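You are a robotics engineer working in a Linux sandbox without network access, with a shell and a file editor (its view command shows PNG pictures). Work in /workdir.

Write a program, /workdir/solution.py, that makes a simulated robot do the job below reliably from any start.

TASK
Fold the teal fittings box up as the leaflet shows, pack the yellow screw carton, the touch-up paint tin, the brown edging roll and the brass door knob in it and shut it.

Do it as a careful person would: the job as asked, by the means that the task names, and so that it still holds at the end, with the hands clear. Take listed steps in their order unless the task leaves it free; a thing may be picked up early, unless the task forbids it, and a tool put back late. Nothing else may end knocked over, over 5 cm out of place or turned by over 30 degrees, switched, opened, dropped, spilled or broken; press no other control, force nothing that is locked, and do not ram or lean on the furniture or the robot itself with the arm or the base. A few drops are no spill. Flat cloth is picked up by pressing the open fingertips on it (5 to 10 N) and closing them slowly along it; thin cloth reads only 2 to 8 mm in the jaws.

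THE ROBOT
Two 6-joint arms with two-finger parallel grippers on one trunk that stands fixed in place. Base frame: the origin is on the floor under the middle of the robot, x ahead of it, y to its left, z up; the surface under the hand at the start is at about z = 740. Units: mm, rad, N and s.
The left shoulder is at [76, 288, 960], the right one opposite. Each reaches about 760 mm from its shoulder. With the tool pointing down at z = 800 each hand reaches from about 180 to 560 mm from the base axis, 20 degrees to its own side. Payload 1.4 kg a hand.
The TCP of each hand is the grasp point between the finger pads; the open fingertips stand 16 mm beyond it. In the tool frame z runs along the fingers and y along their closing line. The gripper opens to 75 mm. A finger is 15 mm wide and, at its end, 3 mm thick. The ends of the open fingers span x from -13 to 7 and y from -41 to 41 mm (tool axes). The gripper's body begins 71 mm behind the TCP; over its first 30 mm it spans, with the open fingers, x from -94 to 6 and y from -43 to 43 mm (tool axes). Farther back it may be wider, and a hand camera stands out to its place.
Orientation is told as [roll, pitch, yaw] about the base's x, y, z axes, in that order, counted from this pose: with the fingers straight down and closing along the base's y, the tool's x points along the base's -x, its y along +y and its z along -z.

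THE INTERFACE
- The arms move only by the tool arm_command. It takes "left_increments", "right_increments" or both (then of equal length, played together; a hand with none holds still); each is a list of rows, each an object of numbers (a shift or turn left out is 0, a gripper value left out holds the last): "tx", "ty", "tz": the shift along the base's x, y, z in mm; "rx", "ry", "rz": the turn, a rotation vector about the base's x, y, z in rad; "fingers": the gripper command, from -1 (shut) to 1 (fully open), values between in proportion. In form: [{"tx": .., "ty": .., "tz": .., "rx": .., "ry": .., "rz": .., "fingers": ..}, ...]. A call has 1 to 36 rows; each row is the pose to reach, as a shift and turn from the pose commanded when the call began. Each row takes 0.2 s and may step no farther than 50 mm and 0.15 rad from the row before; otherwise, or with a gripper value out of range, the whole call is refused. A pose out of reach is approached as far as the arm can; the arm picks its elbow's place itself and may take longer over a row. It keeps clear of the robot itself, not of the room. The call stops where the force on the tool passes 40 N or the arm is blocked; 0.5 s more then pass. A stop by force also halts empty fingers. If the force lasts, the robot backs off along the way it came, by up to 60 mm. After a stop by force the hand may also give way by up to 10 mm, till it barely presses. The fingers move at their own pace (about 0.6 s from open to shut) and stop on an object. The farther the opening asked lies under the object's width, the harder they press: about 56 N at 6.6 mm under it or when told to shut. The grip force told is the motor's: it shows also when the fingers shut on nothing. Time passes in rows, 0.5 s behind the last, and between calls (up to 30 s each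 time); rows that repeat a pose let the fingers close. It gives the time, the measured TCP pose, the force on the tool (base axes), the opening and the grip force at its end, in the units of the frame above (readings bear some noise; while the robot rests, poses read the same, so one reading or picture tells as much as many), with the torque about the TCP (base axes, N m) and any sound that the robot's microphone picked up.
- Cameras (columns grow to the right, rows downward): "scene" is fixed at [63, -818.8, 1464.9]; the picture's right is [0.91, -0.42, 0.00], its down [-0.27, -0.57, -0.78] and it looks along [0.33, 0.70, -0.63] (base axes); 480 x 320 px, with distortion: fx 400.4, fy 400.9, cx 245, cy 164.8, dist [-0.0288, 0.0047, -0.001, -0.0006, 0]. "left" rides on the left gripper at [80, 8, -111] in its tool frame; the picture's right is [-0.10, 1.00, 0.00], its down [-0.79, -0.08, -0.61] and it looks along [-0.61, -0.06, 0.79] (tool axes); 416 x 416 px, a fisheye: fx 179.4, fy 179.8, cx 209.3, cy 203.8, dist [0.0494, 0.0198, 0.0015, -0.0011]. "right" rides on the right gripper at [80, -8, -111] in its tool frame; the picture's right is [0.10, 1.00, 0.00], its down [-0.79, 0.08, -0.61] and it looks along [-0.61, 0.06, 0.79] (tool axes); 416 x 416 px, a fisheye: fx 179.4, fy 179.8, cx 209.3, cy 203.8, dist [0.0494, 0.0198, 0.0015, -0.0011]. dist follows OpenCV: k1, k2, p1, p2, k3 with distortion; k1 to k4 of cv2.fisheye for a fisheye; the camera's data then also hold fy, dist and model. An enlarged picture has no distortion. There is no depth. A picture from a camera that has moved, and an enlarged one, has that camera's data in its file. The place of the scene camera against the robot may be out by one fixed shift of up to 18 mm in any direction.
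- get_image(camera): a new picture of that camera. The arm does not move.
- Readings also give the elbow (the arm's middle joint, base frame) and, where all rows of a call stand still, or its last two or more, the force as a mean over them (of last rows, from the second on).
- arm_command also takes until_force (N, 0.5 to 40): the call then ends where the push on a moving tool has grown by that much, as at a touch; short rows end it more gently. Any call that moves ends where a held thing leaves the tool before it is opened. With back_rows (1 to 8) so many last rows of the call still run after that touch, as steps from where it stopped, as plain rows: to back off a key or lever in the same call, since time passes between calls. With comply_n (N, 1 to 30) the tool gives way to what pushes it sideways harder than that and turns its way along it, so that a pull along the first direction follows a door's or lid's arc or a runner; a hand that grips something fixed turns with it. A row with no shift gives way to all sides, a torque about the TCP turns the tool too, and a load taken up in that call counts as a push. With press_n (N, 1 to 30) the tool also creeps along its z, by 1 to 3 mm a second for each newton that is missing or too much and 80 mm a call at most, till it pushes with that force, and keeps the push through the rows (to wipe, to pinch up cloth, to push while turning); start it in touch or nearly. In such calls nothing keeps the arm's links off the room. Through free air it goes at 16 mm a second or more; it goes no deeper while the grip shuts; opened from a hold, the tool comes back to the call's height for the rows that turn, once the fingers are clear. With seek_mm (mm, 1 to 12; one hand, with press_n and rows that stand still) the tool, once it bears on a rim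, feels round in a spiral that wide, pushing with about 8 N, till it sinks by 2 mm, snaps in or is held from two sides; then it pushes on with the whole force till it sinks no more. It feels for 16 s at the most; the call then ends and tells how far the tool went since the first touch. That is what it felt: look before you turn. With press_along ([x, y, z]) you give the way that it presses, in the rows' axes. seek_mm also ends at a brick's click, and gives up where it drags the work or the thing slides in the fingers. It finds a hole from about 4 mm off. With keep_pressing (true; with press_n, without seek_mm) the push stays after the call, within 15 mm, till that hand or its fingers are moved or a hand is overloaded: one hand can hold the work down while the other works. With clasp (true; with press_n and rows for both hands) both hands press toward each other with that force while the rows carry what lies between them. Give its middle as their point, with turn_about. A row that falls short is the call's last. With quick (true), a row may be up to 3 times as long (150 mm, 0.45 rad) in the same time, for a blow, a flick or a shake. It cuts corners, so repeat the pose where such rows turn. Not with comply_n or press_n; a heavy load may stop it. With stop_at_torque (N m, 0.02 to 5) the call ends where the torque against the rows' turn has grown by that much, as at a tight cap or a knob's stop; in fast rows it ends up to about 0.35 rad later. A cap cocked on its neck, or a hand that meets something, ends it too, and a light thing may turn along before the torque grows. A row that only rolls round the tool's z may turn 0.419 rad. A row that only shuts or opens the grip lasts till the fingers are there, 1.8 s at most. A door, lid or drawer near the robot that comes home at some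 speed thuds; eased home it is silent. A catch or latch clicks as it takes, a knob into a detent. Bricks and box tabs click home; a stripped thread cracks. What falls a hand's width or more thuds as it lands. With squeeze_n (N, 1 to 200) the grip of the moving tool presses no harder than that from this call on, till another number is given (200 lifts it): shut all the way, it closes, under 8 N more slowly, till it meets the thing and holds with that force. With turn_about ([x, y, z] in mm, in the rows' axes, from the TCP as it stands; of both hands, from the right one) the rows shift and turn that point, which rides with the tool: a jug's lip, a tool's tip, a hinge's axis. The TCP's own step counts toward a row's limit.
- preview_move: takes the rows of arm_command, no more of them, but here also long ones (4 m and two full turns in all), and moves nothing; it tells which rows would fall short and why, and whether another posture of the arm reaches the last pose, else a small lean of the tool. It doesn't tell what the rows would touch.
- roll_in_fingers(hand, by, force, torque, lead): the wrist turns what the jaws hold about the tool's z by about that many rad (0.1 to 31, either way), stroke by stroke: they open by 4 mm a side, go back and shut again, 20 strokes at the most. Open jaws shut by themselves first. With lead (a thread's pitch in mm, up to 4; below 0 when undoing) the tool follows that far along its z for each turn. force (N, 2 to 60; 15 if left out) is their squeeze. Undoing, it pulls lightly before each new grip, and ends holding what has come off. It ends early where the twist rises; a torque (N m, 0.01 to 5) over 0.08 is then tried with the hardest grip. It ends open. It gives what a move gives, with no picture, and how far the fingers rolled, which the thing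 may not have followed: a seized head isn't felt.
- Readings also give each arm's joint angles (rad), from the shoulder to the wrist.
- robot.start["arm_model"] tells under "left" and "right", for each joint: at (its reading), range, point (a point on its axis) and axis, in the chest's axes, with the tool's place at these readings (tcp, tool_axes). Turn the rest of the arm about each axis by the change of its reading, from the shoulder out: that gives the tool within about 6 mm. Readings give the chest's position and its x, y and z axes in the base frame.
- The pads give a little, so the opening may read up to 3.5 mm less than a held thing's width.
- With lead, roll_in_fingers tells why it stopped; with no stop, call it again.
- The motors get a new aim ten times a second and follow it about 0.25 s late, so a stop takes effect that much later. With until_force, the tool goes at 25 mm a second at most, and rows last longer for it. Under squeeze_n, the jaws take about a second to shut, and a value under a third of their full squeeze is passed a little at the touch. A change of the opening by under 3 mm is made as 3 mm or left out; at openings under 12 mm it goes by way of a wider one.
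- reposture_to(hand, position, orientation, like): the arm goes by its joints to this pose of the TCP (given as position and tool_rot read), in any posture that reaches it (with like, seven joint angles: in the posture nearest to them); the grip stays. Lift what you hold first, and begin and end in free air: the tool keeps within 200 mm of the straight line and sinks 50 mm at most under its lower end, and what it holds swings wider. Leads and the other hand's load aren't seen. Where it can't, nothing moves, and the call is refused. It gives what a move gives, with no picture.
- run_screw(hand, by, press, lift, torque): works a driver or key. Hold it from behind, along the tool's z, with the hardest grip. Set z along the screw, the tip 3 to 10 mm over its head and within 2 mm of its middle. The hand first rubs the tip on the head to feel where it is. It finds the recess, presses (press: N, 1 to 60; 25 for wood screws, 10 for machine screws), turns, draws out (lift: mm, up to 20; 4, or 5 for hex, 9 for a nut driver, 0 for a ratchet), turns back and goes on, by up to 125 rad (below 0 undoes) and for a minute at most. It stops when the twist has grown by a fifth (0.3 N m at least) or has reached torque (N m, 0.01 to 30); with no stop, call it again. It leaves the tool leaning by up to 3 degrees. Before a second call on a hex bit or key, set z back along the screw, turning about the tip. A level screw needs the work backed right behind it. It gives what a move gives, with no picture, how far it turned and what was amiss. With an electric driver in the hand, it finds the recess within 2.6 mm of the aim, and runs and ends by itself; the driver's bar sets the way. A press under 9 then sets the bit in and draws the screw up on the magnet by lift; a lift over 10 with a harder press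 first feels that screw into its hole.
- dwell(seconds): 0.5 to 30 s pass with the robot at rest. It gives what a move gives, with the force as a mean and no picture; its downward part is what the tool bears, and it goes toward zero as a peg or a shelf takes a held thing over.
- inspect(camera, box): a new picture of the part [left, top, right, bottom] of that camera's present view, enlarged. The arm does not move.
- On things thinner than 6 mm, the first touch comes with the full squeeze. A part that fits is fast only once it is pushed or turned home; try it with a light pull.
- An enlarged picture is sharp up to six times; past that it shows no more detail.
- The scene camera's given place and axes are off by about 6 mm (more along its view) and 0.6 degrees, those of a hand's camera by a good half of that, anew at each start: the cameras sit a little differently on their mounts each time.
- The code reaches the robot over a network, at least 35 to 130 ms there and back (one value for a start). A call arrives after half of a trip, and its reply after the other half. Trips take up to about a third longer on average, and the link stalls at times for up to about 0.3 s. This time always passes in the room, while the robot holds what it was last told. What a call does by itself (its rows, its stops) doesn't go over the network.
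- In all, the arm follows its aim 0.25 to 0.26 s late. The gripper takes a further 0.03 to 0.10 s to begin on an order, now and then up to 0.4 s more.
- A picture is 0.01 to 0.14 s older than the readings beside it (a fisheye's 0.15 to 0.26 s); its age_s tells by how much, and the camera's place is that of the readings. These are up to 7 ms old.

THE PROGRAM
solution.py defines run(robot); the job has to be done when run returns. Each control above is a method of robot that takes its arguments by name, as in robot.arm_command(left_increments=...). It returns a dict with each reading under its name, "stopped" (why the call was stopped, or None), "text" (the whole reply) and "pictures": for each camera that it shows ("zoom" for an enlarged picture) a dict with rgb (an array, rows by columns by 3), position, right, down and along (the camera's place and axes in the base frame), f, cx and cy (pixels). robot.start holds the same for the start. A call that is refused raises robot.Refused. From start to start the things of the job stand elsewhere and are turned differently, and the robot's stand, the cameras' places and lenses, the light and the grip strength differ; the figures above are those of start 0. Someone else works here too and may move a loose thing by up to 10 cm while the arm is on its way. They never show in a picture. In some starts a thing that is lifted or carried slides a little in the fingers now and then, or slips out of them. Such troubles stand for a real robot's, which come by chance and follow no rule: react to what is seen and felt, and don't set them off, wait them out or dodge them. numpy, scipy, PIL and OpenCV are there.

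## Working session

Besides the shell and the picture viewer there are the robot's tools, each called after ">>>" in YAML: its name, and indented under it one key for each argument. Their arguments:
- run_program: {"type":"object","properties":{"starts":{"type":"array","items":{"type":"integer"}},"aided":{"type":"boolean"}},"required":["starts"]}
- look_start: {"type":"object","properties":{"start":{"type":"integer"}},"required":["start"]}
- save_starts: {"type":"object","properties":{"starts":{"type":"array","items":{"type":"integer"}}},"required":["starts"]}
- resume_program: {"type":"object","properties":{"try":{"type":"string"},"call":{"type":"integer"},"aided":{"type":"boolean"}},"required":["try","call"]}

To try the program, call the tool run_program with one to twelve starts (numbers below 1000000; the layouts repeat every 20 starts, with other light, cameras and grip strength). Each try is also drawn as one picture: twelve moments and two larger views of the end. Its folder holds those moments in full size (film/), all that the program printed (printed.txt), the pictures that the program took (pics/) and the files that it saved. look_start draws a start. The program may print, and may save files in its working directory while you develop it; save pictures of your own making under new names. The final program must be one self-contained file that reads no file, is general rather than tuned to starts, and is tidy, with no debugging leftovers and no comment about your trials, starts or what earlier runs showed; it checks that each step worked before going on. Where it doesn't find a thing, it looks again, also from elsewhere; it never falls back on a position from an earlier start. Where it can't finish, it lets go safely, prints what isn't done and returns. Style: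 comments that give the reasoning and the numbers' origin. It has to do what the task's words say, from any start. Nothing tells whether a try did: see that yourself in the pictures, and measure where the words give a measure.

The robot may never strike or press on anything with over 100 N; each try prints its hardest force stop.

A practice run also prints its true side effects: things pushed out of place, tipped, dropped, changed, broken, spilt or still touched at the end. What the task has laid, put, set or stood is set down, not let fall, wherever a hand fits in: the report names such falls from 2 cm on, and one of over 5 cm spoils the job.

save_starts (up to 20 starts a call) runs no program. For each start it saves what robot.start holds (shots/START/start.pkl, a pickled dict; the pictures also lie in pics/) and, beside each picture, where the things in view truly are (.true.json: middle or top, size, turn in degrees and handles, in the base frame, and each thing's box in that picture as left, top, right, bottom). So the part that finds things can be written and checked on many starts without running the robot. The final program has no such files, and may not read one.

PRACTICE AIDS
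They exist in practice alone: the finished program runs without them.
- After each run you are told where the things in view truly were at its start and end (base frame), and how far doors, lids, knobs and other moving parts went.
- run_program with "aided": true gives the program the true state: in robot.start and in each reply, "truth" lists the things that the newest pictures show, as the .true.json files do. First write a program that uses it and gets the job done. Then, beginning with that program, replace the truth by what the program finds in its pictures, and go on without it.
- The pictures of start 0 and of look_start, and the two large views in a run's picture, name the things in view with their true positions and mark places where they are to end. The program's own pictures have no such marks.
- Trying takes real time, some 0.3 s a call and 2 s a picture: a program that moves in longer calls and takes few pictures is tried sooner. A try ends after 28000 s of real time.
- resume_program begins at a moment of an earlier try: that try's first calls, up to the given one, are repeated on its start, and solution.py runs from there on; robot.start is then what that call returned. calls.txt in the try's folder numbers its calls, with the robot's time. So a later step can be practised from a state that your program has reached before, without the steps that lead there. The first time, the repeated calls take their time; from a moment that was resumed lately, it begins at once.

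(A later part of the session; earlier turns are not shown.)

```bash
cd /workdir; sed -n 360,701p src/p8_job.py
```

```text
        if self.locked:
            # A push right over the inner wall takes it all the way down.
            self.press(left, shift(3, 0, -2) @ WALL_PRESS, 20)
            self.lift_off(left)
            self.loose = NONE_LOOSE
            for part, angle in LOCKED.items():
                self.eyes.expect(part, angle, 0.3)
            self.eyes.rigid.update(LOCKED)
        self.look()

    def form_front(self):
        # A side that leans out holds its ear too high for the wall to go over it; a grip sets it upright.
        for side in BOTH:
            if self.box.angles[SIDE_NEXT_TO[side]] < 81:
                self.take_hold(self.side_grips(side))
        if self.total(FRONT) < 110 and apply(panel_frame('inner wall', self.box.angles), [-178.7, 0, 0])[2] < 42:
            self.curl_front()
        else:
            self.lock_front()

    def working_on_back(self, lid_angles):
        self.loose = Loose(BACK, list(itertools.product(range(0, 91, 9), lid_angles)))

    def raise_back(self):
        for side, (_, ear) in EARS.items():
            if self.box.angles[ear] < KNOCKED_BELOW:
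                self.fold_ear(ear, side)
        self.bring(CLOSING_PLACE, [back_options(self.box.angles)], holder=RIGHT)
        holder = self.hold_for(back_options(self.box.angles))
        arm, choice = self.best(back_options(self.box.angles), holder.aim())

        def grip(numbers):
            return back_grip(self.box.angles, numbers, *choice)

        self.hover(arm, backed(grip(back_start(self.box.angles)), 40), 30)
        start = back_start(self.box.angles)
        self.move(arm, self.way(grip(start)), step=12)
        self.working_on_back(range(0, 41, 10))
        self.crease(arm, grip, start, BACK_TOP, BACK_END, HOLD_SECONDS)
        for part, angle in zip(BACK, (25, 7)):
            self.eyes.expect(part, angle, 5)
        self.look()

    def ready_lid(self):
        """Put right what would keep the lid from swinging shut."""
        wall, lid = back_start(self.box.angles)
        # A lid that is bent more than its wall gives way first, and its wings run into the ears.
        if wall < min(lid - 5, 35):
            self.raise_back()
        for part in LID_FLAPS[:2]:
            if self.box.angles[part] < KNOCKED_BELOW and self.total(BACK) < 120:
                self.raise_panel(part, CLOSING_PLACE, [])
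        if self.wing_caught:
            for side in BOTH:
                self.take_hold(self.side_grips(side))
            self.wing_caught = False

    def swing_lid(self):
        """One hand pushes the lid.  The other keeps the box from sliding, then tucks the flap in past the wall."""
        left, right = self.arms[LEFT], self.arms[RIGHT]
        if self.total(BACK) < 120:
            self.bring(CLOSING_PLACE, shutting_needs(self.box.angles))
        self.rest(left)
        self.hover(right, shift(-15, 0, 30) @ BACKSTOP, 0)
        self.move(right, self.ways([shift(-10, 0, 0) @ BACKSTOP, BACKSTOP]), step=10)
        start, angles = self.total(BACK), self.box.angles
        self.hover(left, shift(35, 0, 25 * (start > 110)) @ lid_push(start, angles), 0)

        def lid(total, push=NO_PUSH):
            return self.way(lid_push(max(total, start), angles), None, push)

        self.working_on_back(range(0, 91, 10))
        forward = -2 * (angles['lid'] > BENT_FROM), 0, 0        # what the short lever takes
        self.move(left, [lid(total, forward) for total in sweep(start, 144, 6) if total >= start] + [lid(150)], step=15)
        if norm(left.lag()) > 16:
            self.move(left, [lid(total) for total in sweep(150, 60, 6)], step=15)
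            self.wing_caught = True
            raise Trouble('a wing is caught on the side')
        if start < 150:
            for part, angle in zip(BACK, (89, 58)):
                self.eyes.expect(part, angle, 4)
        self.move(right, self.ways([shift(-15, 0, 0) @ BACKSTOP, flap_push(-110, 85)]), step=15, hold=1)
        self.tuck_flap(lid)

    def tuck_flap(self, lid):
        """Push the flap in while it is still above the wall, and bring it down inside with the lid."""
        left, right = self.arms[LEFT], self.arms[RIGHT]
        self.glance(right)
        # Too hard a push would slide the box, so it gets deeper only if the flap has landed on the wall.
        for u in (-56, -51, -46):
            self.motion.move({left: lid(159), right: self.way(flap_push(-92, 76))}, step=12)
            for arm in (left, right):
                self.motion.settle(arm)
            self.move(right, self.way(flap_push(u, 76)), step=6)
            self.motion.move({left: lid(171), right: self.way(flap_push(u - 4, 62))}, step=3)
            if left.lag()[2] < 6:
                return self.move(right, self.ways([flap_push(-90, 70), flap_push(-110, 110)]), step=15)
        raise Trouble('the flap is caught on the wall')

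    def shut(self):
        left, right = self.arms[LEFT], self.arms[RIGHT]
        if self.total(BACK) < TUCKED_FROM:
            self.ready_lid()
            self.swing_lid()
        else:
            self.hover(left, raised(LID_PRESS, 35), 0)
            self.working_on_back(range(0, 91, 10))
        self.move(left, [self.way(LID_PRESS), self.way(LID_PRESS, None, pressing(6))], step=5)
        self.motion.call('dwell', seconds=HOLD_SECONDS)
        # Only friction holds the lid: it follows a finger that leaves fast, and stays under one that leaves slowly.
        # The first 2 mm take longest, as the joints' friction turns round there.
        self.move(left, [self.way(LID_PRESS, None, pressing(newtons)) for newtons in range(5, -1, -1)], hold=2)
        for rise, step in ((2, 0.1), (14, 1)):
            self.move(left, Way(raised(left.aim(), rise)), step=step)
        self.lift_off(left)
        for part in BACK:
            self.eyes.expect(part, 90, 2)
        for arm in (right, left):
            self.rest(arm)
        self.look()

    # ------------------------------------------------------------ the things

    def spot_things(self, views):
        """Look all over the table for the things whose place isn't known."""
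        points = ground(MAP_X, MAP_Y, 0)
        allowed = (self.room.distance(points) > 15) & (self.room.inside_edge(points) > 0)
        if self.locked:
            card = np.ones(allowed.shape, np.uint8)
            card[cell_of(self.box.points())] = 0
            allowed &= CELL * distance_transform_edt(card) > 12
        for name, thing in THINGS.items():
            if name not in self.room.things and name not in self.packed:
                place = spot(thing, views, allowed & (self.room.distance(points, self.room.things) > 6))
                if place is not None:
                    self.room.things[name] = place

    def slot_place(self, name):
        return np.array([*apply(self.box.pose, [*THINGS[name].slot, 0])[:2], self.box.place[2] + 90])

    def is_inside(self, place):
        return self.locked and (abs(apply(np.linalg.inv(self.box.pose), [*place[:2], TABLE])[:2]) < INSIDE).all()

    def sighting(self, name, view, near):
        """How clearly the thing shows near a place (1 is just enough), and where."""
        thing = THINGS[name]
        mark, floor = (thing.boxed, CARD) if self.is_inside(near) else (thing.near, 0)
        place, contrast = pinpoint(mark, view, near, floor)
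        place[2] = near[2] + (place[2] - near[2] + 90) % 180 - 90
        return contrast / mark.least, place

    def locate(self, name, arm, near):
        """Make sure by a picture from this hand that the thing is near a place."""
        view = self.picture(arm)
        self.eyes.admit([view])
        clearness, place = self.sighting(name, view, near)
        self.room.things.pop(name, None)
        if clearness < 1:
            raise Trouble('it is not where it should be')
        self.room.things[name] = place
        return place

    def find_thing(self, name):
        """Look into the box and over the table, with one hand and then with the other as well."""
        views = []
        for arm in sorted(self.arms.values(), key=lambda arm: -arm.side * THINGS[name].slot[1]):
            self.rest(self.other(arm))
            if self.locked:
                self.travel(arm, self.view_pose(arm, apply(self.box.pose, [0, 0, 20])), 75)
                view = self.picture(arm)
                self.eyes.track([view], 5)
                for clearness, place in sorted((self.sighting(name, view, self.slot_place(other)) for other in THINGS),
                                               key=lambda found: -found[0]):
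                    if clearness > 1 and self.is_inside(place) and all(
                            norm((place - self.slot_place(other))[:2]) > 30 for other in self.packed):
                        self.room.things[name] = place
                        return
            views += self.tour(arm, HIGH_VIEWS)
            self.eyes.admit(views)
            self.spot_things(views)
            if name in self.room.things:
                return
        raise Trouble('it is not to be seen')

    def others(self, name):
        return [other for other in self.room.things if other != name]

    def pick_choices(self, name, packing):
        card = apply(np.linalg.inv(table_pose(*self.room.things[name])), self.box.points())
        return pick_options(THINGS[name], card, packing)

    def packing_grip(self, name):
        return self.choose(self.pick_choices(name, True), self.room.things[name], things=self.others(name))

    def pick(self, name, option):
        arm, (grip, width), expected = self.arms[option.side], option.choice, self.room.things[name]
        self.rest(self.other(arm))
        self.travel(arm, table_pose(*expected) @ raised(grip, 65), option.gap)
        place = self.locate(name, arm, expected)
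        if norm((place - expected)[:2]) > 22:
            raise Trouble('it has been moved')
        pose = table_pose(*place) @ grip
        self.move(arm, Way(raised(pose, 32)))
        self.motion.settle(arm)
        self.move(arm, Way(pose), step=12)
        self.move(arm, Way(pose, 0), hold=6, squeeze=THING_SQUEEZE)
        # A thing that has fallen on its side is narrower, and still fits under the lid.
        if not EMPTY_BELOW < arm.width < width + 4:
            raise Trouble(f'the fingers read {arm.width:.1f} mm, not its width')
        self.carried = arm, name, grip

    def put(self, pose, gap):
        """Set the carried thing down from right over its place, and take the hand away upward."""
        arm, name, _ = self.carried
        self.motion.settle(arm)
        self.move(arm, Way(pose), step=8, hold=1)
        if arm.width < EMPTY_BELOW:
            raise Trouble('it has slipped out of the fingers')
        self.carried = None
        self.fallen.discard(name)
        self.move(arm, [Way(pose, gap), Way(pose), Way(pose), Way(raised(pose, 50)), Way(raised(pose, 70), 75)],
                  step=12, squeeze=200)

    def is_parked(self, name):
        if name not in self.room.things:
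            return False
        return abs(self.room.things[name][1]) > 360 and self.packing_grip(name)[1] > -5

    def parking_plan(self, name, option):
        """The score of the best parking spot for this grip, the grip and the spot."""
        start, others = self.room.things[name], self.others(name)
        spots = ground(np.arange(340, 521, 20), np.arange(400, 521, 20) * option.side, 0).reshape(-1, 3)
        # The thing is set down with the fingers facing away from the arm's foot, as is easiest to take it again.
        facing = np.arctan2(-option.choice.pose[1, 0], -option.choice.pose[0, 0])
        turn = np.degrees(np.arctan2(spots[:, 1] - FOOT * option.side, spots[:, 0] - 60) - facing) - start[2]
        spots[:, 2] = start[2] + (turn + 180) % 360 - 180
        paths = np.linspace(start, spots, 7)
        margins = np.min([self.rate(option, paths.reshape(-1, 3)).reshape(7, -1).min(0),
                          self.rate(option, [start], others).repeat(len(spots)), self.room.inside_edge(spots) - 50,
                          self.room.distance(spots, others) - 65, self.room.distance(spots) - 85,
                          self.room.bare[cell_of(spots)] - 25], 0)
        scores = np.minimum(margins, 15) - norm(spots[:, :2] - start[:2]) / 25
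        return scores.max(), option, spots[scores.argmax()]

    def passing_heights(self, name, path, spare):
        """How high the thing has to be at each place of a path.  The lower it is carried, the less harm a slip does."""
        card = self.box.points()
        crossed = np.where(norm(card[:, None, :2] - path[:, :2]) < 52, card[:, 2:] - TABLE, 0).max(0)
        return np.maximum(crossed, TALLEST * (self.room.distance(path, self.others(name)) < 45)) + spare

    def park(self, name):
        """The box needs the middle of the table, so the thing waits at the side."""
        if name not in self.room.things:
            return self.find_thing(name)
        start, others = self.room.things[name], self.others(name)
        choices = [option for option in self.pick_choices(name, False) if self.rate(option, [start], others)[0] > -20]
        if not choices:
            raise Trouble('it is out of reach')
        _, option, goal = max((self.parking_plan(name, option) for option in choices), key=lambda plan: plan[0])
        arm, grip = self.arms[option.side], option.choice.pose
        self.pick(name, option)
        path = np.linspace(self.room.things[name], goal, 12)
        height = self.passing_heights(name, path[1:], 10).max()
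        self.move(arm, [Way(pose) for pose in raised(table_pose(*path.T) @ grip, height)], step=20)
        self.put(table_pose(*goal) @ grip, 75)
        self.locate(name, arm, goal)

    def carry_in(self, name, slot):
        """Take the thing to over its slot: low and round the lid if the arm is clear that way, else over everything."""
        arm, _, grip = self.carried
        start, end = self.room.things[name], self.box.pose @ slot @ np.linalg.inv(grip)
        turn = np.degrees(np.arctan2(end[1, 0], end[0, 0])) - start[2]
        straight = np.linspace(start, [*end[:2, 3], start[2] + (turn + 180) % 360 - 180], 15)
        for bow in (0, 30, 60, 90):
            path = straight - np.outer(sind(np.linspace(0, 180, 15)), [bow, 0, 0])
            heights = np.maximum.accumulate(self.passing_heights(name, path, 14))
            poses = raised(table_pose(*path[:-1].T) @ grip, heights[1:])
            if (heights[-1] < WALL_TOP + 20 and self.room.inside_edge(path).min() > 10
                    and self.room.clearance(arm.side, poses, arm.width, self.others(name)).min() > -8
                    and gap_between(*balls(arm.side, poses, arm.width)[:2], self.box.points(), 0).min() > 12):
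                self.move(arm, [Way(pose) for pose in poses] + [self.way(raised(slot, 62))], hold=1)
                return self.glance(arm)
        self.hover(arm, raised(slot, 62), None)

    def pack(self, name):
        if name not in self.room.things:
            return self.find_thing(name)
        thing, (option, rating) = THINGS[name], self.packing_grip(name)
        place = self.room.things[name]
        astray = name in self.fallen or norm((place - self.slot_place(name))[:2]) > 10
        # A thing that has fallen into the box is set down properly too, unless it can't be got at.
        if not self.is_inside(place) or (astray and rating > -10):
            if rating < -10:
                return self.park(name)
            slots = slot_options(thing, self.box.angles, option.side)
            self.bring(CLOSING_PLACE, [slots])
            arm, slot = self.best(slots)
            self.pick(name, option)
            self.carry_in(name, slot)
            self.put(self.box.pose @ slot, thing.width + 9)
            self.locate(name, arm, self.slot_place(name))
        del self.room.things[name]
        self.packed.append(name)

    # ------------------------------------------------------------ all of it

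    def steps(self):
        """The work in order: each part's name, the test that it is done, a step toward it and the most steps."""
        yield 'finding the box', lambda: self.room.charted, lambda: self.spot_things(self.survey()), 3
        for name in THINGS:
            yield f'moving the {name} aside', partial(self.is_parked, name), partial(self.park, name), 8
        # The first side has to be raised where the blank lies; from then on it is a handle.
        for part in sorted(SIDES, key=lambda part: -self.choose(prise_options(part, FLAT))[1]):
            yield f'folding the {part} up', partial(self.is_folded, part), \
                partial(self.raise_panel, part, SIDES_PLACE, SIDES), 20
        for side in BOTH:
            for part in EARS[side]:
                yield f'folding the {part} in', partial(self.is_folded, part), partial(self.fold_ear, part, side), 5
        yield 'locking the front wall', lambda: self.locked, self.form_front, 8
        for part in LID_FLAPS:
            yield f'folding the {part} in', partial(self.is_folded, part), \
                partial(self.raise_panel, part, LID_PLACE, LID_FLAPS), 20
        yield 'raising the back wall', lambda: self.total(BACK) >= RAISED_FROM, self.raise_back, 4
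        for name in THINGS:
            yield f'packing the {name}', lambda name=name: name in self.packed, partial(self.pack, name), 10
        yield 'shutting the lid', lambda: self.total(BACK) >= SHUT_FROM, self.shut, 6


def run(robot):
    job = Job(robot)
    steps = job.steps()
    try:
        for step in steps:
            job.until(*step)
        print('The box is folded, packed and shut.')
    except GiveUp as step:
        print('Not done:', ', '.join([str(step)] + [name for name, *_ in steps]))
    for _ in range(3):
        try:
            return job.release_all()
        except Trouble as trouble:
            print(f'letting go: {trouble}')
```

```bash
cd /workdir; cat /tmp/src_080/p4_eyes.py
```

```text
# ---------------------------------------------------------------- seeing

# The filter's state: the box's place, its creases, then per arm 21 joint errors and
# the camera's mount (shift, turn), and last the scene camera's mount.
PLACE, ANGLES = slice(0, 3), slice(3, 3 + len(CREASES))
ERRORS = {LEFT: slice(17, 38), RIGHT: slice(38, 59)}
MOUNT = {LEFT: slice(59, 65), RIGHT: slice(65, 71), None: slice(71, 77)}
LEFTOVER = 0.003                            # rad a joint that no model of the arm explains
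ARM_GUESS = [0] * 6 + [-0.002, -0.001, -0.001, -0.0015, 0, -0.0005] + [0.002, 0.0075, 0.007] + [0] * 6
ARM_DOUBT = [0.04] * 6 + [0.002] * 6 + [0.002, 0.004, 0.005] + [LEFTOVER] * 6
WOOD = np.array([130, 103, 85])             # the table's colour in neutral light
# Warmth is red against green and blue: the card reads about -0.3, wood 0.14 and the grey robot 0.
TEAL_BELOW, WOOD_ABOVE = -0.17, 0.07
FINGER_CORNER = (5, 39.6, 0)                # of the open fingers, as the hand's camera sees them


def warmth_of(rgb):
    red, rest = rgb[..., 0], rgb[..., 1:].mean(-1)
    return (red - rest) / (red + rest + 30)


def white_balance(picture):
    """Gains that undo a camera's colour cast; most of what is warm in a picture is the table."""
    rgb = cv2.blur(np.asarray(picture['rgb'], np.float32), (5, 5))
    wood = rgb[(warmth_of(rgb) > 0.06) & (rgb[..., 0] > 70)]
    return (WOOD / np.median(wood, 0) if len(wood) > 1000 else np.ones(3)).astype(np.float32)


class View:
    """A picture, with what is needed to correct its camera's pose."""

    def __init__(self, picture, gains, arm=None):
        self.side = arm and arm.side
        self.rgb = np.asarray(picture['rgb'], np.float32) * gains
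        self.teal = self.rgb[..., 1:].mean(-1) - self.rgb[..., 0]
        self.warmth = warmth_of(cv2.GaussianBlur(self.rgb, (0, 0), 0.7))
        self.focal = np.array([picture['f'], picture.get('fy', picture['f'])])
        self.middle = np.array([picture['cx'], picture['cy']]) - 0.5     # pixel 0 has its middle at 0.5
        self.lens = picture['dist'] if picture.get('model') == 'fisheye' else None
        axes = Rotation.from_matrix(np.c_[picture['right'], picture['down'], picture['along']]).as_matrix()
        self.given = self.pose = make_pose(axes, picture['position'])
        if arm:
            self.joints, self.terms = arm.joints, arm.error_terms(arm.joints)
            self.on_tip = np.linalg.inv(chain(arm.side, arm.joints)[0]) @ self.given

    def correct(self, state):
        mount = state[MOUNT[self.side]]
        pose = self.given
        if self.side:
            tip, self.pivots, self.axes = chain(self.side, self.joints + self.terms @ state[ERRORS[self.side]])
            pose = tip @ self.on_tip
        self.pose = pose @ make_pose(Rotation.from_rotvec(mount[3:]).as_matrix(), mount[:3])
        self.eye = self.pose[:3, 3]

    def bend(self, angle):
        return angle * np.polyval([*self.lens[::-1], 1], angle ** 2)

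    def project(self, points, pose=None):
        pose = self.pose if pose is None else pose
        local = (points - pose[:3, 3]) @ pose[:3, :3]
        if self.lens is None:
            scale = 1 / np.maximum(local[..., 2], 1e-3)
        else:
            off_axis = norm(local[..., :2]) + 1e-9
            scale = self.bend(np.minimum(np.arctan2(off_axis, local[..., 2]), 1.6)) / off_axis
        return self.middle + self.focal * local[..., :2] * scale[..., None]

    def sample(self, image, points, pose=None):
        pixels = self.project(points, pose)
        return map_coordinates(image, [pixels[..., 1], pixels[..., 0]], order=1)

    def in_sight(self, points):
        """Within the lens's circle, and not behind the hand's own gripper."""
        x, y = np.moveaxis((self.project(points) - self.middle) / self.focal, -1, 0)
        return (np.hypot(x, y) < 1.12) & ((y < -0.15) | (abs(x) > 0.75) | ((y < 0.3) & (abs(x) < 0.17)))

    def verdicts(self):
        """Rays through every third pixel that shows card (+1) or wood (-1)."""
        verdict = card_or_wood(self.warmth[::3, ::3])
        rows, columns = np.nonzero(verdict)
        flat = (np.c_[columns, rows] * 3 - self.middle) / self.focal
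        if self.lens is not None:
            angles = np.linspace(0, 1.5, 60)
            flat = unit(flat) * np.tan(np.interp(norm(flat), self.bend(angles), angles))[:, None]
        return np.c_[flat, np.ones(len(flat))] @ self.pose[:3, :3].T, verdict[rows, columns]

    def camera_slopes(self, points, across):
        """How far each point seems to move along its direction, per unit of each state that moves the camera."""
        slopes = np.zeros((len(points), MOUNT[None].stop))
        slopes[:, MOUNT[self.side]] = -np.c_[across @ self.pose[:3, :3],
                                             np.cross(points - self.eye, across) @ self.pose[:3, :3]]
        if self.side:
            slopes[:, ERRORS[self.side]] = -turn_slopes(points, across, self.pivots, self.axes) @ self.terms
        return slopes

    def expect_edges(self, shape):
        """The edges that should show: outlines against the table, and cut edges against more card."""
        frames = shape.frames[EDGE_OWNER, :3, :3]
        outward, face = np.einsum('nij,nj->ni', frames, EDGE_NORMAL), frames[:, :, 2]
        points = shape.edges()
        rays = points - self.eye
        pixel = norm(rays) / self.focal[0]
        across = unit(np.cross(rays, np.cross(outward, face)))
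        cut_width = CARD * -(unit(rays) * outward).sum(1) * EDGE_CUT
        margin = across * np.maximum(2.5 * pixel, 3)[:, None]
        in_front, before, behind = (shape.depth(self.eye, rays + k * margin) for k in (0, -1, 1))
        visible = in_front > 1 - 6 / norm(rays)
        outline = visible & (np.isfinite(before) != np.isfinite(behind))
        line = visible & np.isfinite(before + behind) & (cut_width > np.maximum(0.8 * pixel, 1.5))
        across[np.isfinite(behind)] *= -1
        # A cut edge is tan like the table, so an outline just beside one, as on a wall seen edge-on, is no use.
        apart = (unit(rays[visible & (cut_width > 0)]) - unit(rays[outline, None])) * norm(rays[outline])[:, None, None]
        aside = abs(np.einsum('nmk,nk->nm', apart, across[outline]))
        outline[outline] = ~((aside > 1.5) & (aside < 14) & (norm(apart) < np.hypot(aside, 4))).any(1)
        # The tan core of a cut edge shows from 0.4 mm above the card's middle; else the near face bounds the teal.
        nearer = np.sign((rays * face).sum(1)) * np.where(cut_width > 0, 0.4 * outline, CARD / 2)
        points = points - face * nearer[:, None]
        keep = outline | line
        return points[keep], across[keep], pixel[keep], line[keep], EDGE_OWNER[keep]

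    def find_edges(self, shape, covariance, reach, ignored=()):
        """Slopes, offsets (mm) and their doubts for the edges found within reach (mm) of where they should be."""
        points, across, pixel, line, owner = self.expect_edges(shape)
        slopes = self.camera_slopes(points, across)
        hinges = np.array([shape.frames[PARTS.index(part)] @ PANELS[part].hinge for part in CREASES])
        slopes[:, :2] = across[:, :2]
        slopes[:, 2:3] = np.radians(turn_slopes(points, across, shape.pose[None, :3, 3], shape.pose[None, :3, 2]))
        slopes[:, ANGLES] = np.radians(turn_slopes(points, across, hinges[:, :3, 3], hinges[:, :3, 0])) * CARRIES[owner]
        limit = np.minimum(reach, 3 * np.sqrt(((slopes @ covariance) * slopes).sum(1))) / pixel + 1.5
        steps = np.arange(-np.ceil(limit.max(initial=1)) - 3, np.ceil(limit.max(initial=1)) + 3.1, 0.5)
        tracks = points[:, None] + across[:, None] * (pixel[:, None] * steps)[..., None]
        teal, warmth = self.sample(self.teal, tracks), self.sample(self.warmth, tracks)
        card_before, card_behind = warmth[:, :-12] < TEAL_BELOW, warmth[:, 12:] < TEAL_BELOW
        outline_score = (teal[:, 4:-8] - teal[:, 8:-4]) * (card_before & (warmth[:, 12:] > WOOD_ABOVE))
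        line_score = (np.minimum(warmth[:, 6:-6] - warmth[:, :-12], warmth[:, 6:-6] - warmth[:, 12:]) * 200
                      * (card_before & card_behind))
        score = np.where(line[:, None], line_score, outline_score)
        score = score * (score > 12) * np.clip(1 - (steps[6:-6] / limit[:, None]) ** 4, 0, 1)
        best, index = score.argmax(1), np.arange(len(score))
        window = best[:, None] + np.arange(1, 12)
        fall, rise = teal[index[:, None], window], warmth[index[:, None], window]
        high, low = fall[:, :2].mean(1), fall[:, -2:].mean(1)
        rise = np.maximum(rise - rise[:, [0, -1]].max(1)[:, None], 0) + 1e-6
        fine = np.where(line, rise @ np.arange(-5, 6) / rise.sum(1),
                        np.clip((fall.mean(1) - low) / np.maximum(high - low, 1), 0, 1) * 11 - 5.5) / 2
        found = (score[index, best] > 0) & ~np.isin(owner, [PARTS.index(part) for part in ignored])
        return slopes[found], ((steps[best + 6] + fine) * pixel)[found], np.hypot(0.8 * pixel, 1.0)[found]

    def outline_tally(self, shape):
        """How many points of the outline the picture bears out, and how many it belies."""
        points, across, pixel, line, _ = self.expect_edges(shape)
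        margin = across * (2.5 * pixel + 2)[:, None]
        inside, outside = (card_or_wood(self.sample(self.warmth, (points + k * margin)[~line])) for k in (-1, 1))
        return np.array([(inside - outside == 2).sum(), ((inside < 0) | (outside > 0)).sum()])


def card_or_wood(warmth):
    return (warmth < TEAL_BELOW).astype(np.float32) - (warmth > WOOD_ABOVE)


def turn_slopes(points, across, pivots, axes):
    """How far points move along their directions per rad of turn about each axis."""
    return np.einsum('njk,jk->nj', np.cross(points[:, None] - pivots, across[:, None]), axes)


def ground(xs, ys, height):
    return np.stack(np.broadcast_arrays(xs[None], ys[:, None], TABLE + height), -1)


CELL = 4                                    # mm, of all maps of the table
MAP_X, MAP_Y = np.arange(100, 900, CELL), np.arange(-700, 700, CELL)


# Creases that may be anywhere, and sets of angles to try for them.
Loose = namedtuple('Loose', 'creases choices')
NONE_LOOSE = Loose([], [()])


class Eyes:
    """The Kalman filter."""

    def __init__(self, arms):
        self.arms = arms
        self.rigid = set(LID_FLAPS)         # creases that nothing is going to move
        self.state = np.array([400, 0, 0] + [0] * len(CREASES) + ARM_GUESS * 2 + [0] * 18, float)
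        self.covariance = np.diag(np.square([30, 30, 5] + [0.2] * len(CREASES) + ARM_DOUBT * 2
                                            + ([3] * 3 + [0.005] * 3) * 2 + [12] * 3 + [0.01] * 3))
        self.publish()

    def publish(self):
        self.box = Shape(self.state[PLACE], zip(CREASES, self.state[ANGLES]))
        for side, arm in self.arms.items():
            arm.errors = self.state[ERRORS[side]].copy()

    def forget(self, index, value, doubt):
        self.covariance[index, :] = self.covariance[:, index] = 0
        self.state[index], self.covariance[index, index] = value, doubt ** 2

    def expect(self, part, angle, doubt):
        self.forget(ANGLES.start + CREASES.index(part), angle, doubt)
        self.rigid.discard(part)
        self.publish()

    def expect_place(self, place, doubt):
        for index, value in enumerate(place):
            self.forget(index, value, doubt if index < 2 else doubt / 3)
        self.publish()

    def admit(self, views):
        """A hand in a new pose has new leftover errors."""
        for view in views:
            if view.side:
                for index in range(ERRORS[view.side].stop - 6, ERRORS[view.side].stop):
                    self.forget(index, 0, LEFTOVER)
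        self.aim(views)

    def aim(self, views):
        self.publish()
        for view in views:
            view.correct(self.state)

    def fit(self, views, reaches=(25, 12, 6, 3), ignored=()):
        """The filter's update, iterated while the search for edges narrows and outliers lose weight."""
        prior, prior_weight = self.state.copy(), np.linalg.inv(self.covariance)
        for reach in reaches:
            slopes, offsets, doubts = map(np.concatenate, zip(
                *[view.find_edges(self.box, self.covariance, reach, ignored) for view in views]))
            step = np.zeros(len(prior))
            for _ in range(6):
                weights = 1 / (1 + ((offsets - slopes @ step) / np.maximum(doubts, reach / 4)) ** 2) / doubts ** 2
                weight = prior_weight + slopes.T @ (slopes * weights[:, None])
                step = np.linalg.solve(weight, slopes.T @ (weights * offsets) - prior_weight @ (self.state - prior))
            self.state += step
            self.aim(views)
        self.covariance = np.linalg.inv(weight)

    def guesses(self, loose, most=1000):
        """The parts that stay, those that hang on the loose creases, and the box for some choices of their angles."""
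        moving = moved_by(loose.creases)
        return [part for part in PARTS if part not in moving], moving, [
            Shape(self.box.place, {**self.box.angles, **dict(zip(loose.creases, np.atleast_1d(angles)))})
            for angles in loose.choices[::1 + len(loose.choices) // most]]

    def scan(self, views, loose):
        """Of the choices for the loose creases, take the one whose outline covers most card and least wood."""
        fixed, moving, shapes = self.guesses(loose)
        # Where the outlines tell nothing, the expected angles win: a degree counts as 3 mm^2.
        scores = -3 * norm([[shape.angles[part] - self.box.angles[part] for part in loose.creases] for shape in shapes])
        for view in views:
            rays, verdicts = view.verdicts()
            free = np.isinf(self.box.depth(view.eye, rays, fixed))
            rays, verdicts = rays[free], verdicts[free]
            area = min(3 * norm(self.box.pose[:3, 3] - view.eye) / view.focal[0], 5) ** 2
            scores += [area * verdicts[np.isfinite(shape.depth(view.eye, rays, moving))].sum() for shape in shapes]
        for part in loose.creases:
            self.expect(part, shapes[scores.argmax()].angles[part], 5)

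    def search(self, views, turns, loose=NONE_LOOSE):
        """Slide and turn the outline over the whole table, as each camera sees it; loose parts may hide its border."""
        x, y, yaw = self.box.place
        fixed, moving, shapes = self.guesses(loose, 12)
        around = np.arange(-90, 91) * CELL
        patch = ground(x + around, y + around, CARD).reshape(-1, 3)
        scores = np.zeros((len(turns), len(MAP_Y), len(MAP_X)))
        for view in views:
            seen = card_or_wood(view.sample(view.warmth, ground(MAP_X, MAP_Y, CARD)))
            inside = np.isfinite(self.box.depth(view.eye, patch - view.eye, fixed)).reshape(181, 181)
            hidden = np.isfinite([shape.depth(view.eye, patch - view.eye, moving) for shape in shapes])
            border = cv2.dilate(inside.astype(np.uint8), np.ones((13, 13))) & ~hidden.any(0).reshape(181, 181)
            pattern = np.where(inside, 1, -border.astype(np.float32))
            for score, turn in zip(scores, turns):
                turned = cv2.warpAffine(pattern, cv2.getRotationMatrix2D((90, 90), -float(turn), 1), (181, 181))
                score += cv2.filter2D(seen, -1, turned, borderType=cv2.BORDER_CONSTANT)
        turn, row, column = np.unravel_index(scores.argmax(), scores.shape)
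        return MAP_X[column], MAP_Y[row], yaw + turns[turn]

    def track(self, views, slack, loose=NONE_LOOSE):
        """Follow the box, which may have slid by some slack (mm); loose creases may be at any of their choices."""
        self.admit(views)
        before = self.state.copy(), self.covariance.copy()
        self.covariance[ANGLES, ANGLES] += np.diag([(slack / 6) ** 2 * (part not in self.rigid) for part in CREASES])
        if loose.creases:
            self.expect_place(self.box.place, slack)
            self.fit(views, ignored=moved_by(loose.creases))
            self.scan(views, loose)
        self.expect_place(self.box.place, slack)
        self.fit(views)
        if self.agrees(views):
            return True
        self.state, self.covariance = before
        self.aim(views)
        return False

    def agrees(self, views):
        borne_out, belied = sum(view.outline_tally(self.box) for view in views)
        return borne_out >= 15 and belied < 0.12 * borne_out

    def fit_mount(self, views):
        """The open fingertips stand in every picture of a hand and show how its camera really sits."""
        view, offsets = views[0], np.arange(-12, 12, 0.25)
        for sign in (1, -1):
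            corner = np.array(FINGER_CORNER) * [1, sign, 1]
            right = unit(np.cross(view.on_tip[:3, 1], corner - view.on_tip[:3, 3]))
            down = unit(np.cross(corner - view.on_tip[:3, 3], right))
            patch = corner + offsets[None, :, None] * right + offsets[:, None, None] * down
            # Only the finger is dark in all the pictures.
            light = np.percentile([v.sample(v.rgb.sum(-1), patch, v.on_tip) for v in views], 70, axis=0)
            dark = light < (np.percentile(light[-30:], 10) + np.median(light[:15])) / 2
            top = np.argmax(dark.sum(1) >= 6)
            if not 0 < top < 80:
                continue
            seen = np.array([offsets[np.nonzero(dark[top:top + 10])[1]].mean(), offsets[top]])
            across, arm = np.array([right, down]), corner - view.on_tip[:3, 3]
            slopes, axes = np.zeros((2, len(self.state))), view.on_tip[:3, :3]
            slopes[:, MOUNT[view.side]] = -np.c_[across @ axes, np.cross(arm, across) @ axes]
            spread = slopes @ self.covariance @ slopes.T + 0.4 ** 2 * np.eye(2)
            gain = self.covariance @ slopes.T @ np.linalg.inv(spread)
            self.state += gain @ (seen - slopes @ self.state)
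            self.covariance -= gain @ slopes @ self.covariance
        self.publish()
```

```bash
cd /workdir; ls runs/080_start200 runs/080_start200/film; ls runs/080_start200/pics | tail -5; python -c "
from PIL import Image
print(Image.open('runs/080_start200/film.png').size)
import glob
for f in sorted(glob.glob('runs/080_start200/film/*')): print(f, Image.open(f).size if f.endswith('png') else '')
"; ls dev
```

```text
runs/080_start200:
calls.txt
film
film.png
pics
printed.txt
solution.py

runs/080_start200/film:
00_0s.png
01_40s.png
02_78s.png
03_122s.png
04_185s.png
05_258s.png
06_320s.png
07_465s.png
08_652s.png
09_836s.png
10_982s.png
11_1151s.png
670_left.png
671_right.json
671_right.png
672_zoom.json
672_zoom.png
(1280, 1000)
runs/080_start200/film/00_0s.png (640, 400)
runs/080_start200/film/01_40s.png (640, 400)
runs/080_start200/film/02_78s.png (640, 400)
runs/080_start200/film/03_122s.png (640, 400)
runs/080_start200/film/04_185s.png (640, 400)
runs/080_start200/film/05_258s.png (640, 400)
runs/080_start200/film/06_320s.png (640, 400)
runs/080_start200/film/07_465s.png (640, 400)
runs/080_start200/film/08_652s.png (640, 400)
runs/080_start200/film/09_836s.png (640, 400)
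runs/080_start200/film/10_982s.png (640, 400)
runs/080_start200/film/11_1151s.png (640, 400)
D.pkl
a.png
aa.pkl
aa.py
aa2.py
aa3.py
aa4.py
aa5.py
aa6.py
aa7.py
b.png
backstat.py
ck.py
ckload.py
ctl0.py
ctl1.py
dbg.py
devlog.py
dry.py
dry2.py
e1.py
e2.py
e3.py
e4.py
e5.py
e6.py
e7.py
e8.py
e9.py
e9b.py
ed.py
fake.py
geo.py
hooks.py
inside.py
jl.py
jl2.py
kin0.py
last.py
lg.py
lib0.py
load.py
lockstat.py
m_left.png
m_right.png
m_scene.png
mk.sh
model.py
mont.py
odd.py
off.py
pairs.pkl
pr.py
pr2.py
prim.py
probe1.py
probe1a.py
probe1b.py
probe1c.py
probe1d.py
probe2.py
r1.py
r2.py
r3.py
reg.py
rep.py
s1.py
sheet.py
sides.py
summ.py
t1.py
t10.py
t2.py
t3.py
t4.py
t5.py
t6.py
t7.py
t8.py
t9.py
tb.py
tv.py
v1.py
v2.py
v3.py
v4.py
v5.py
v6.py
v7.py
v8.py
vis0.py
why.py
xa.py
xb.py
xl.py
xr.py
xrun.sh
```

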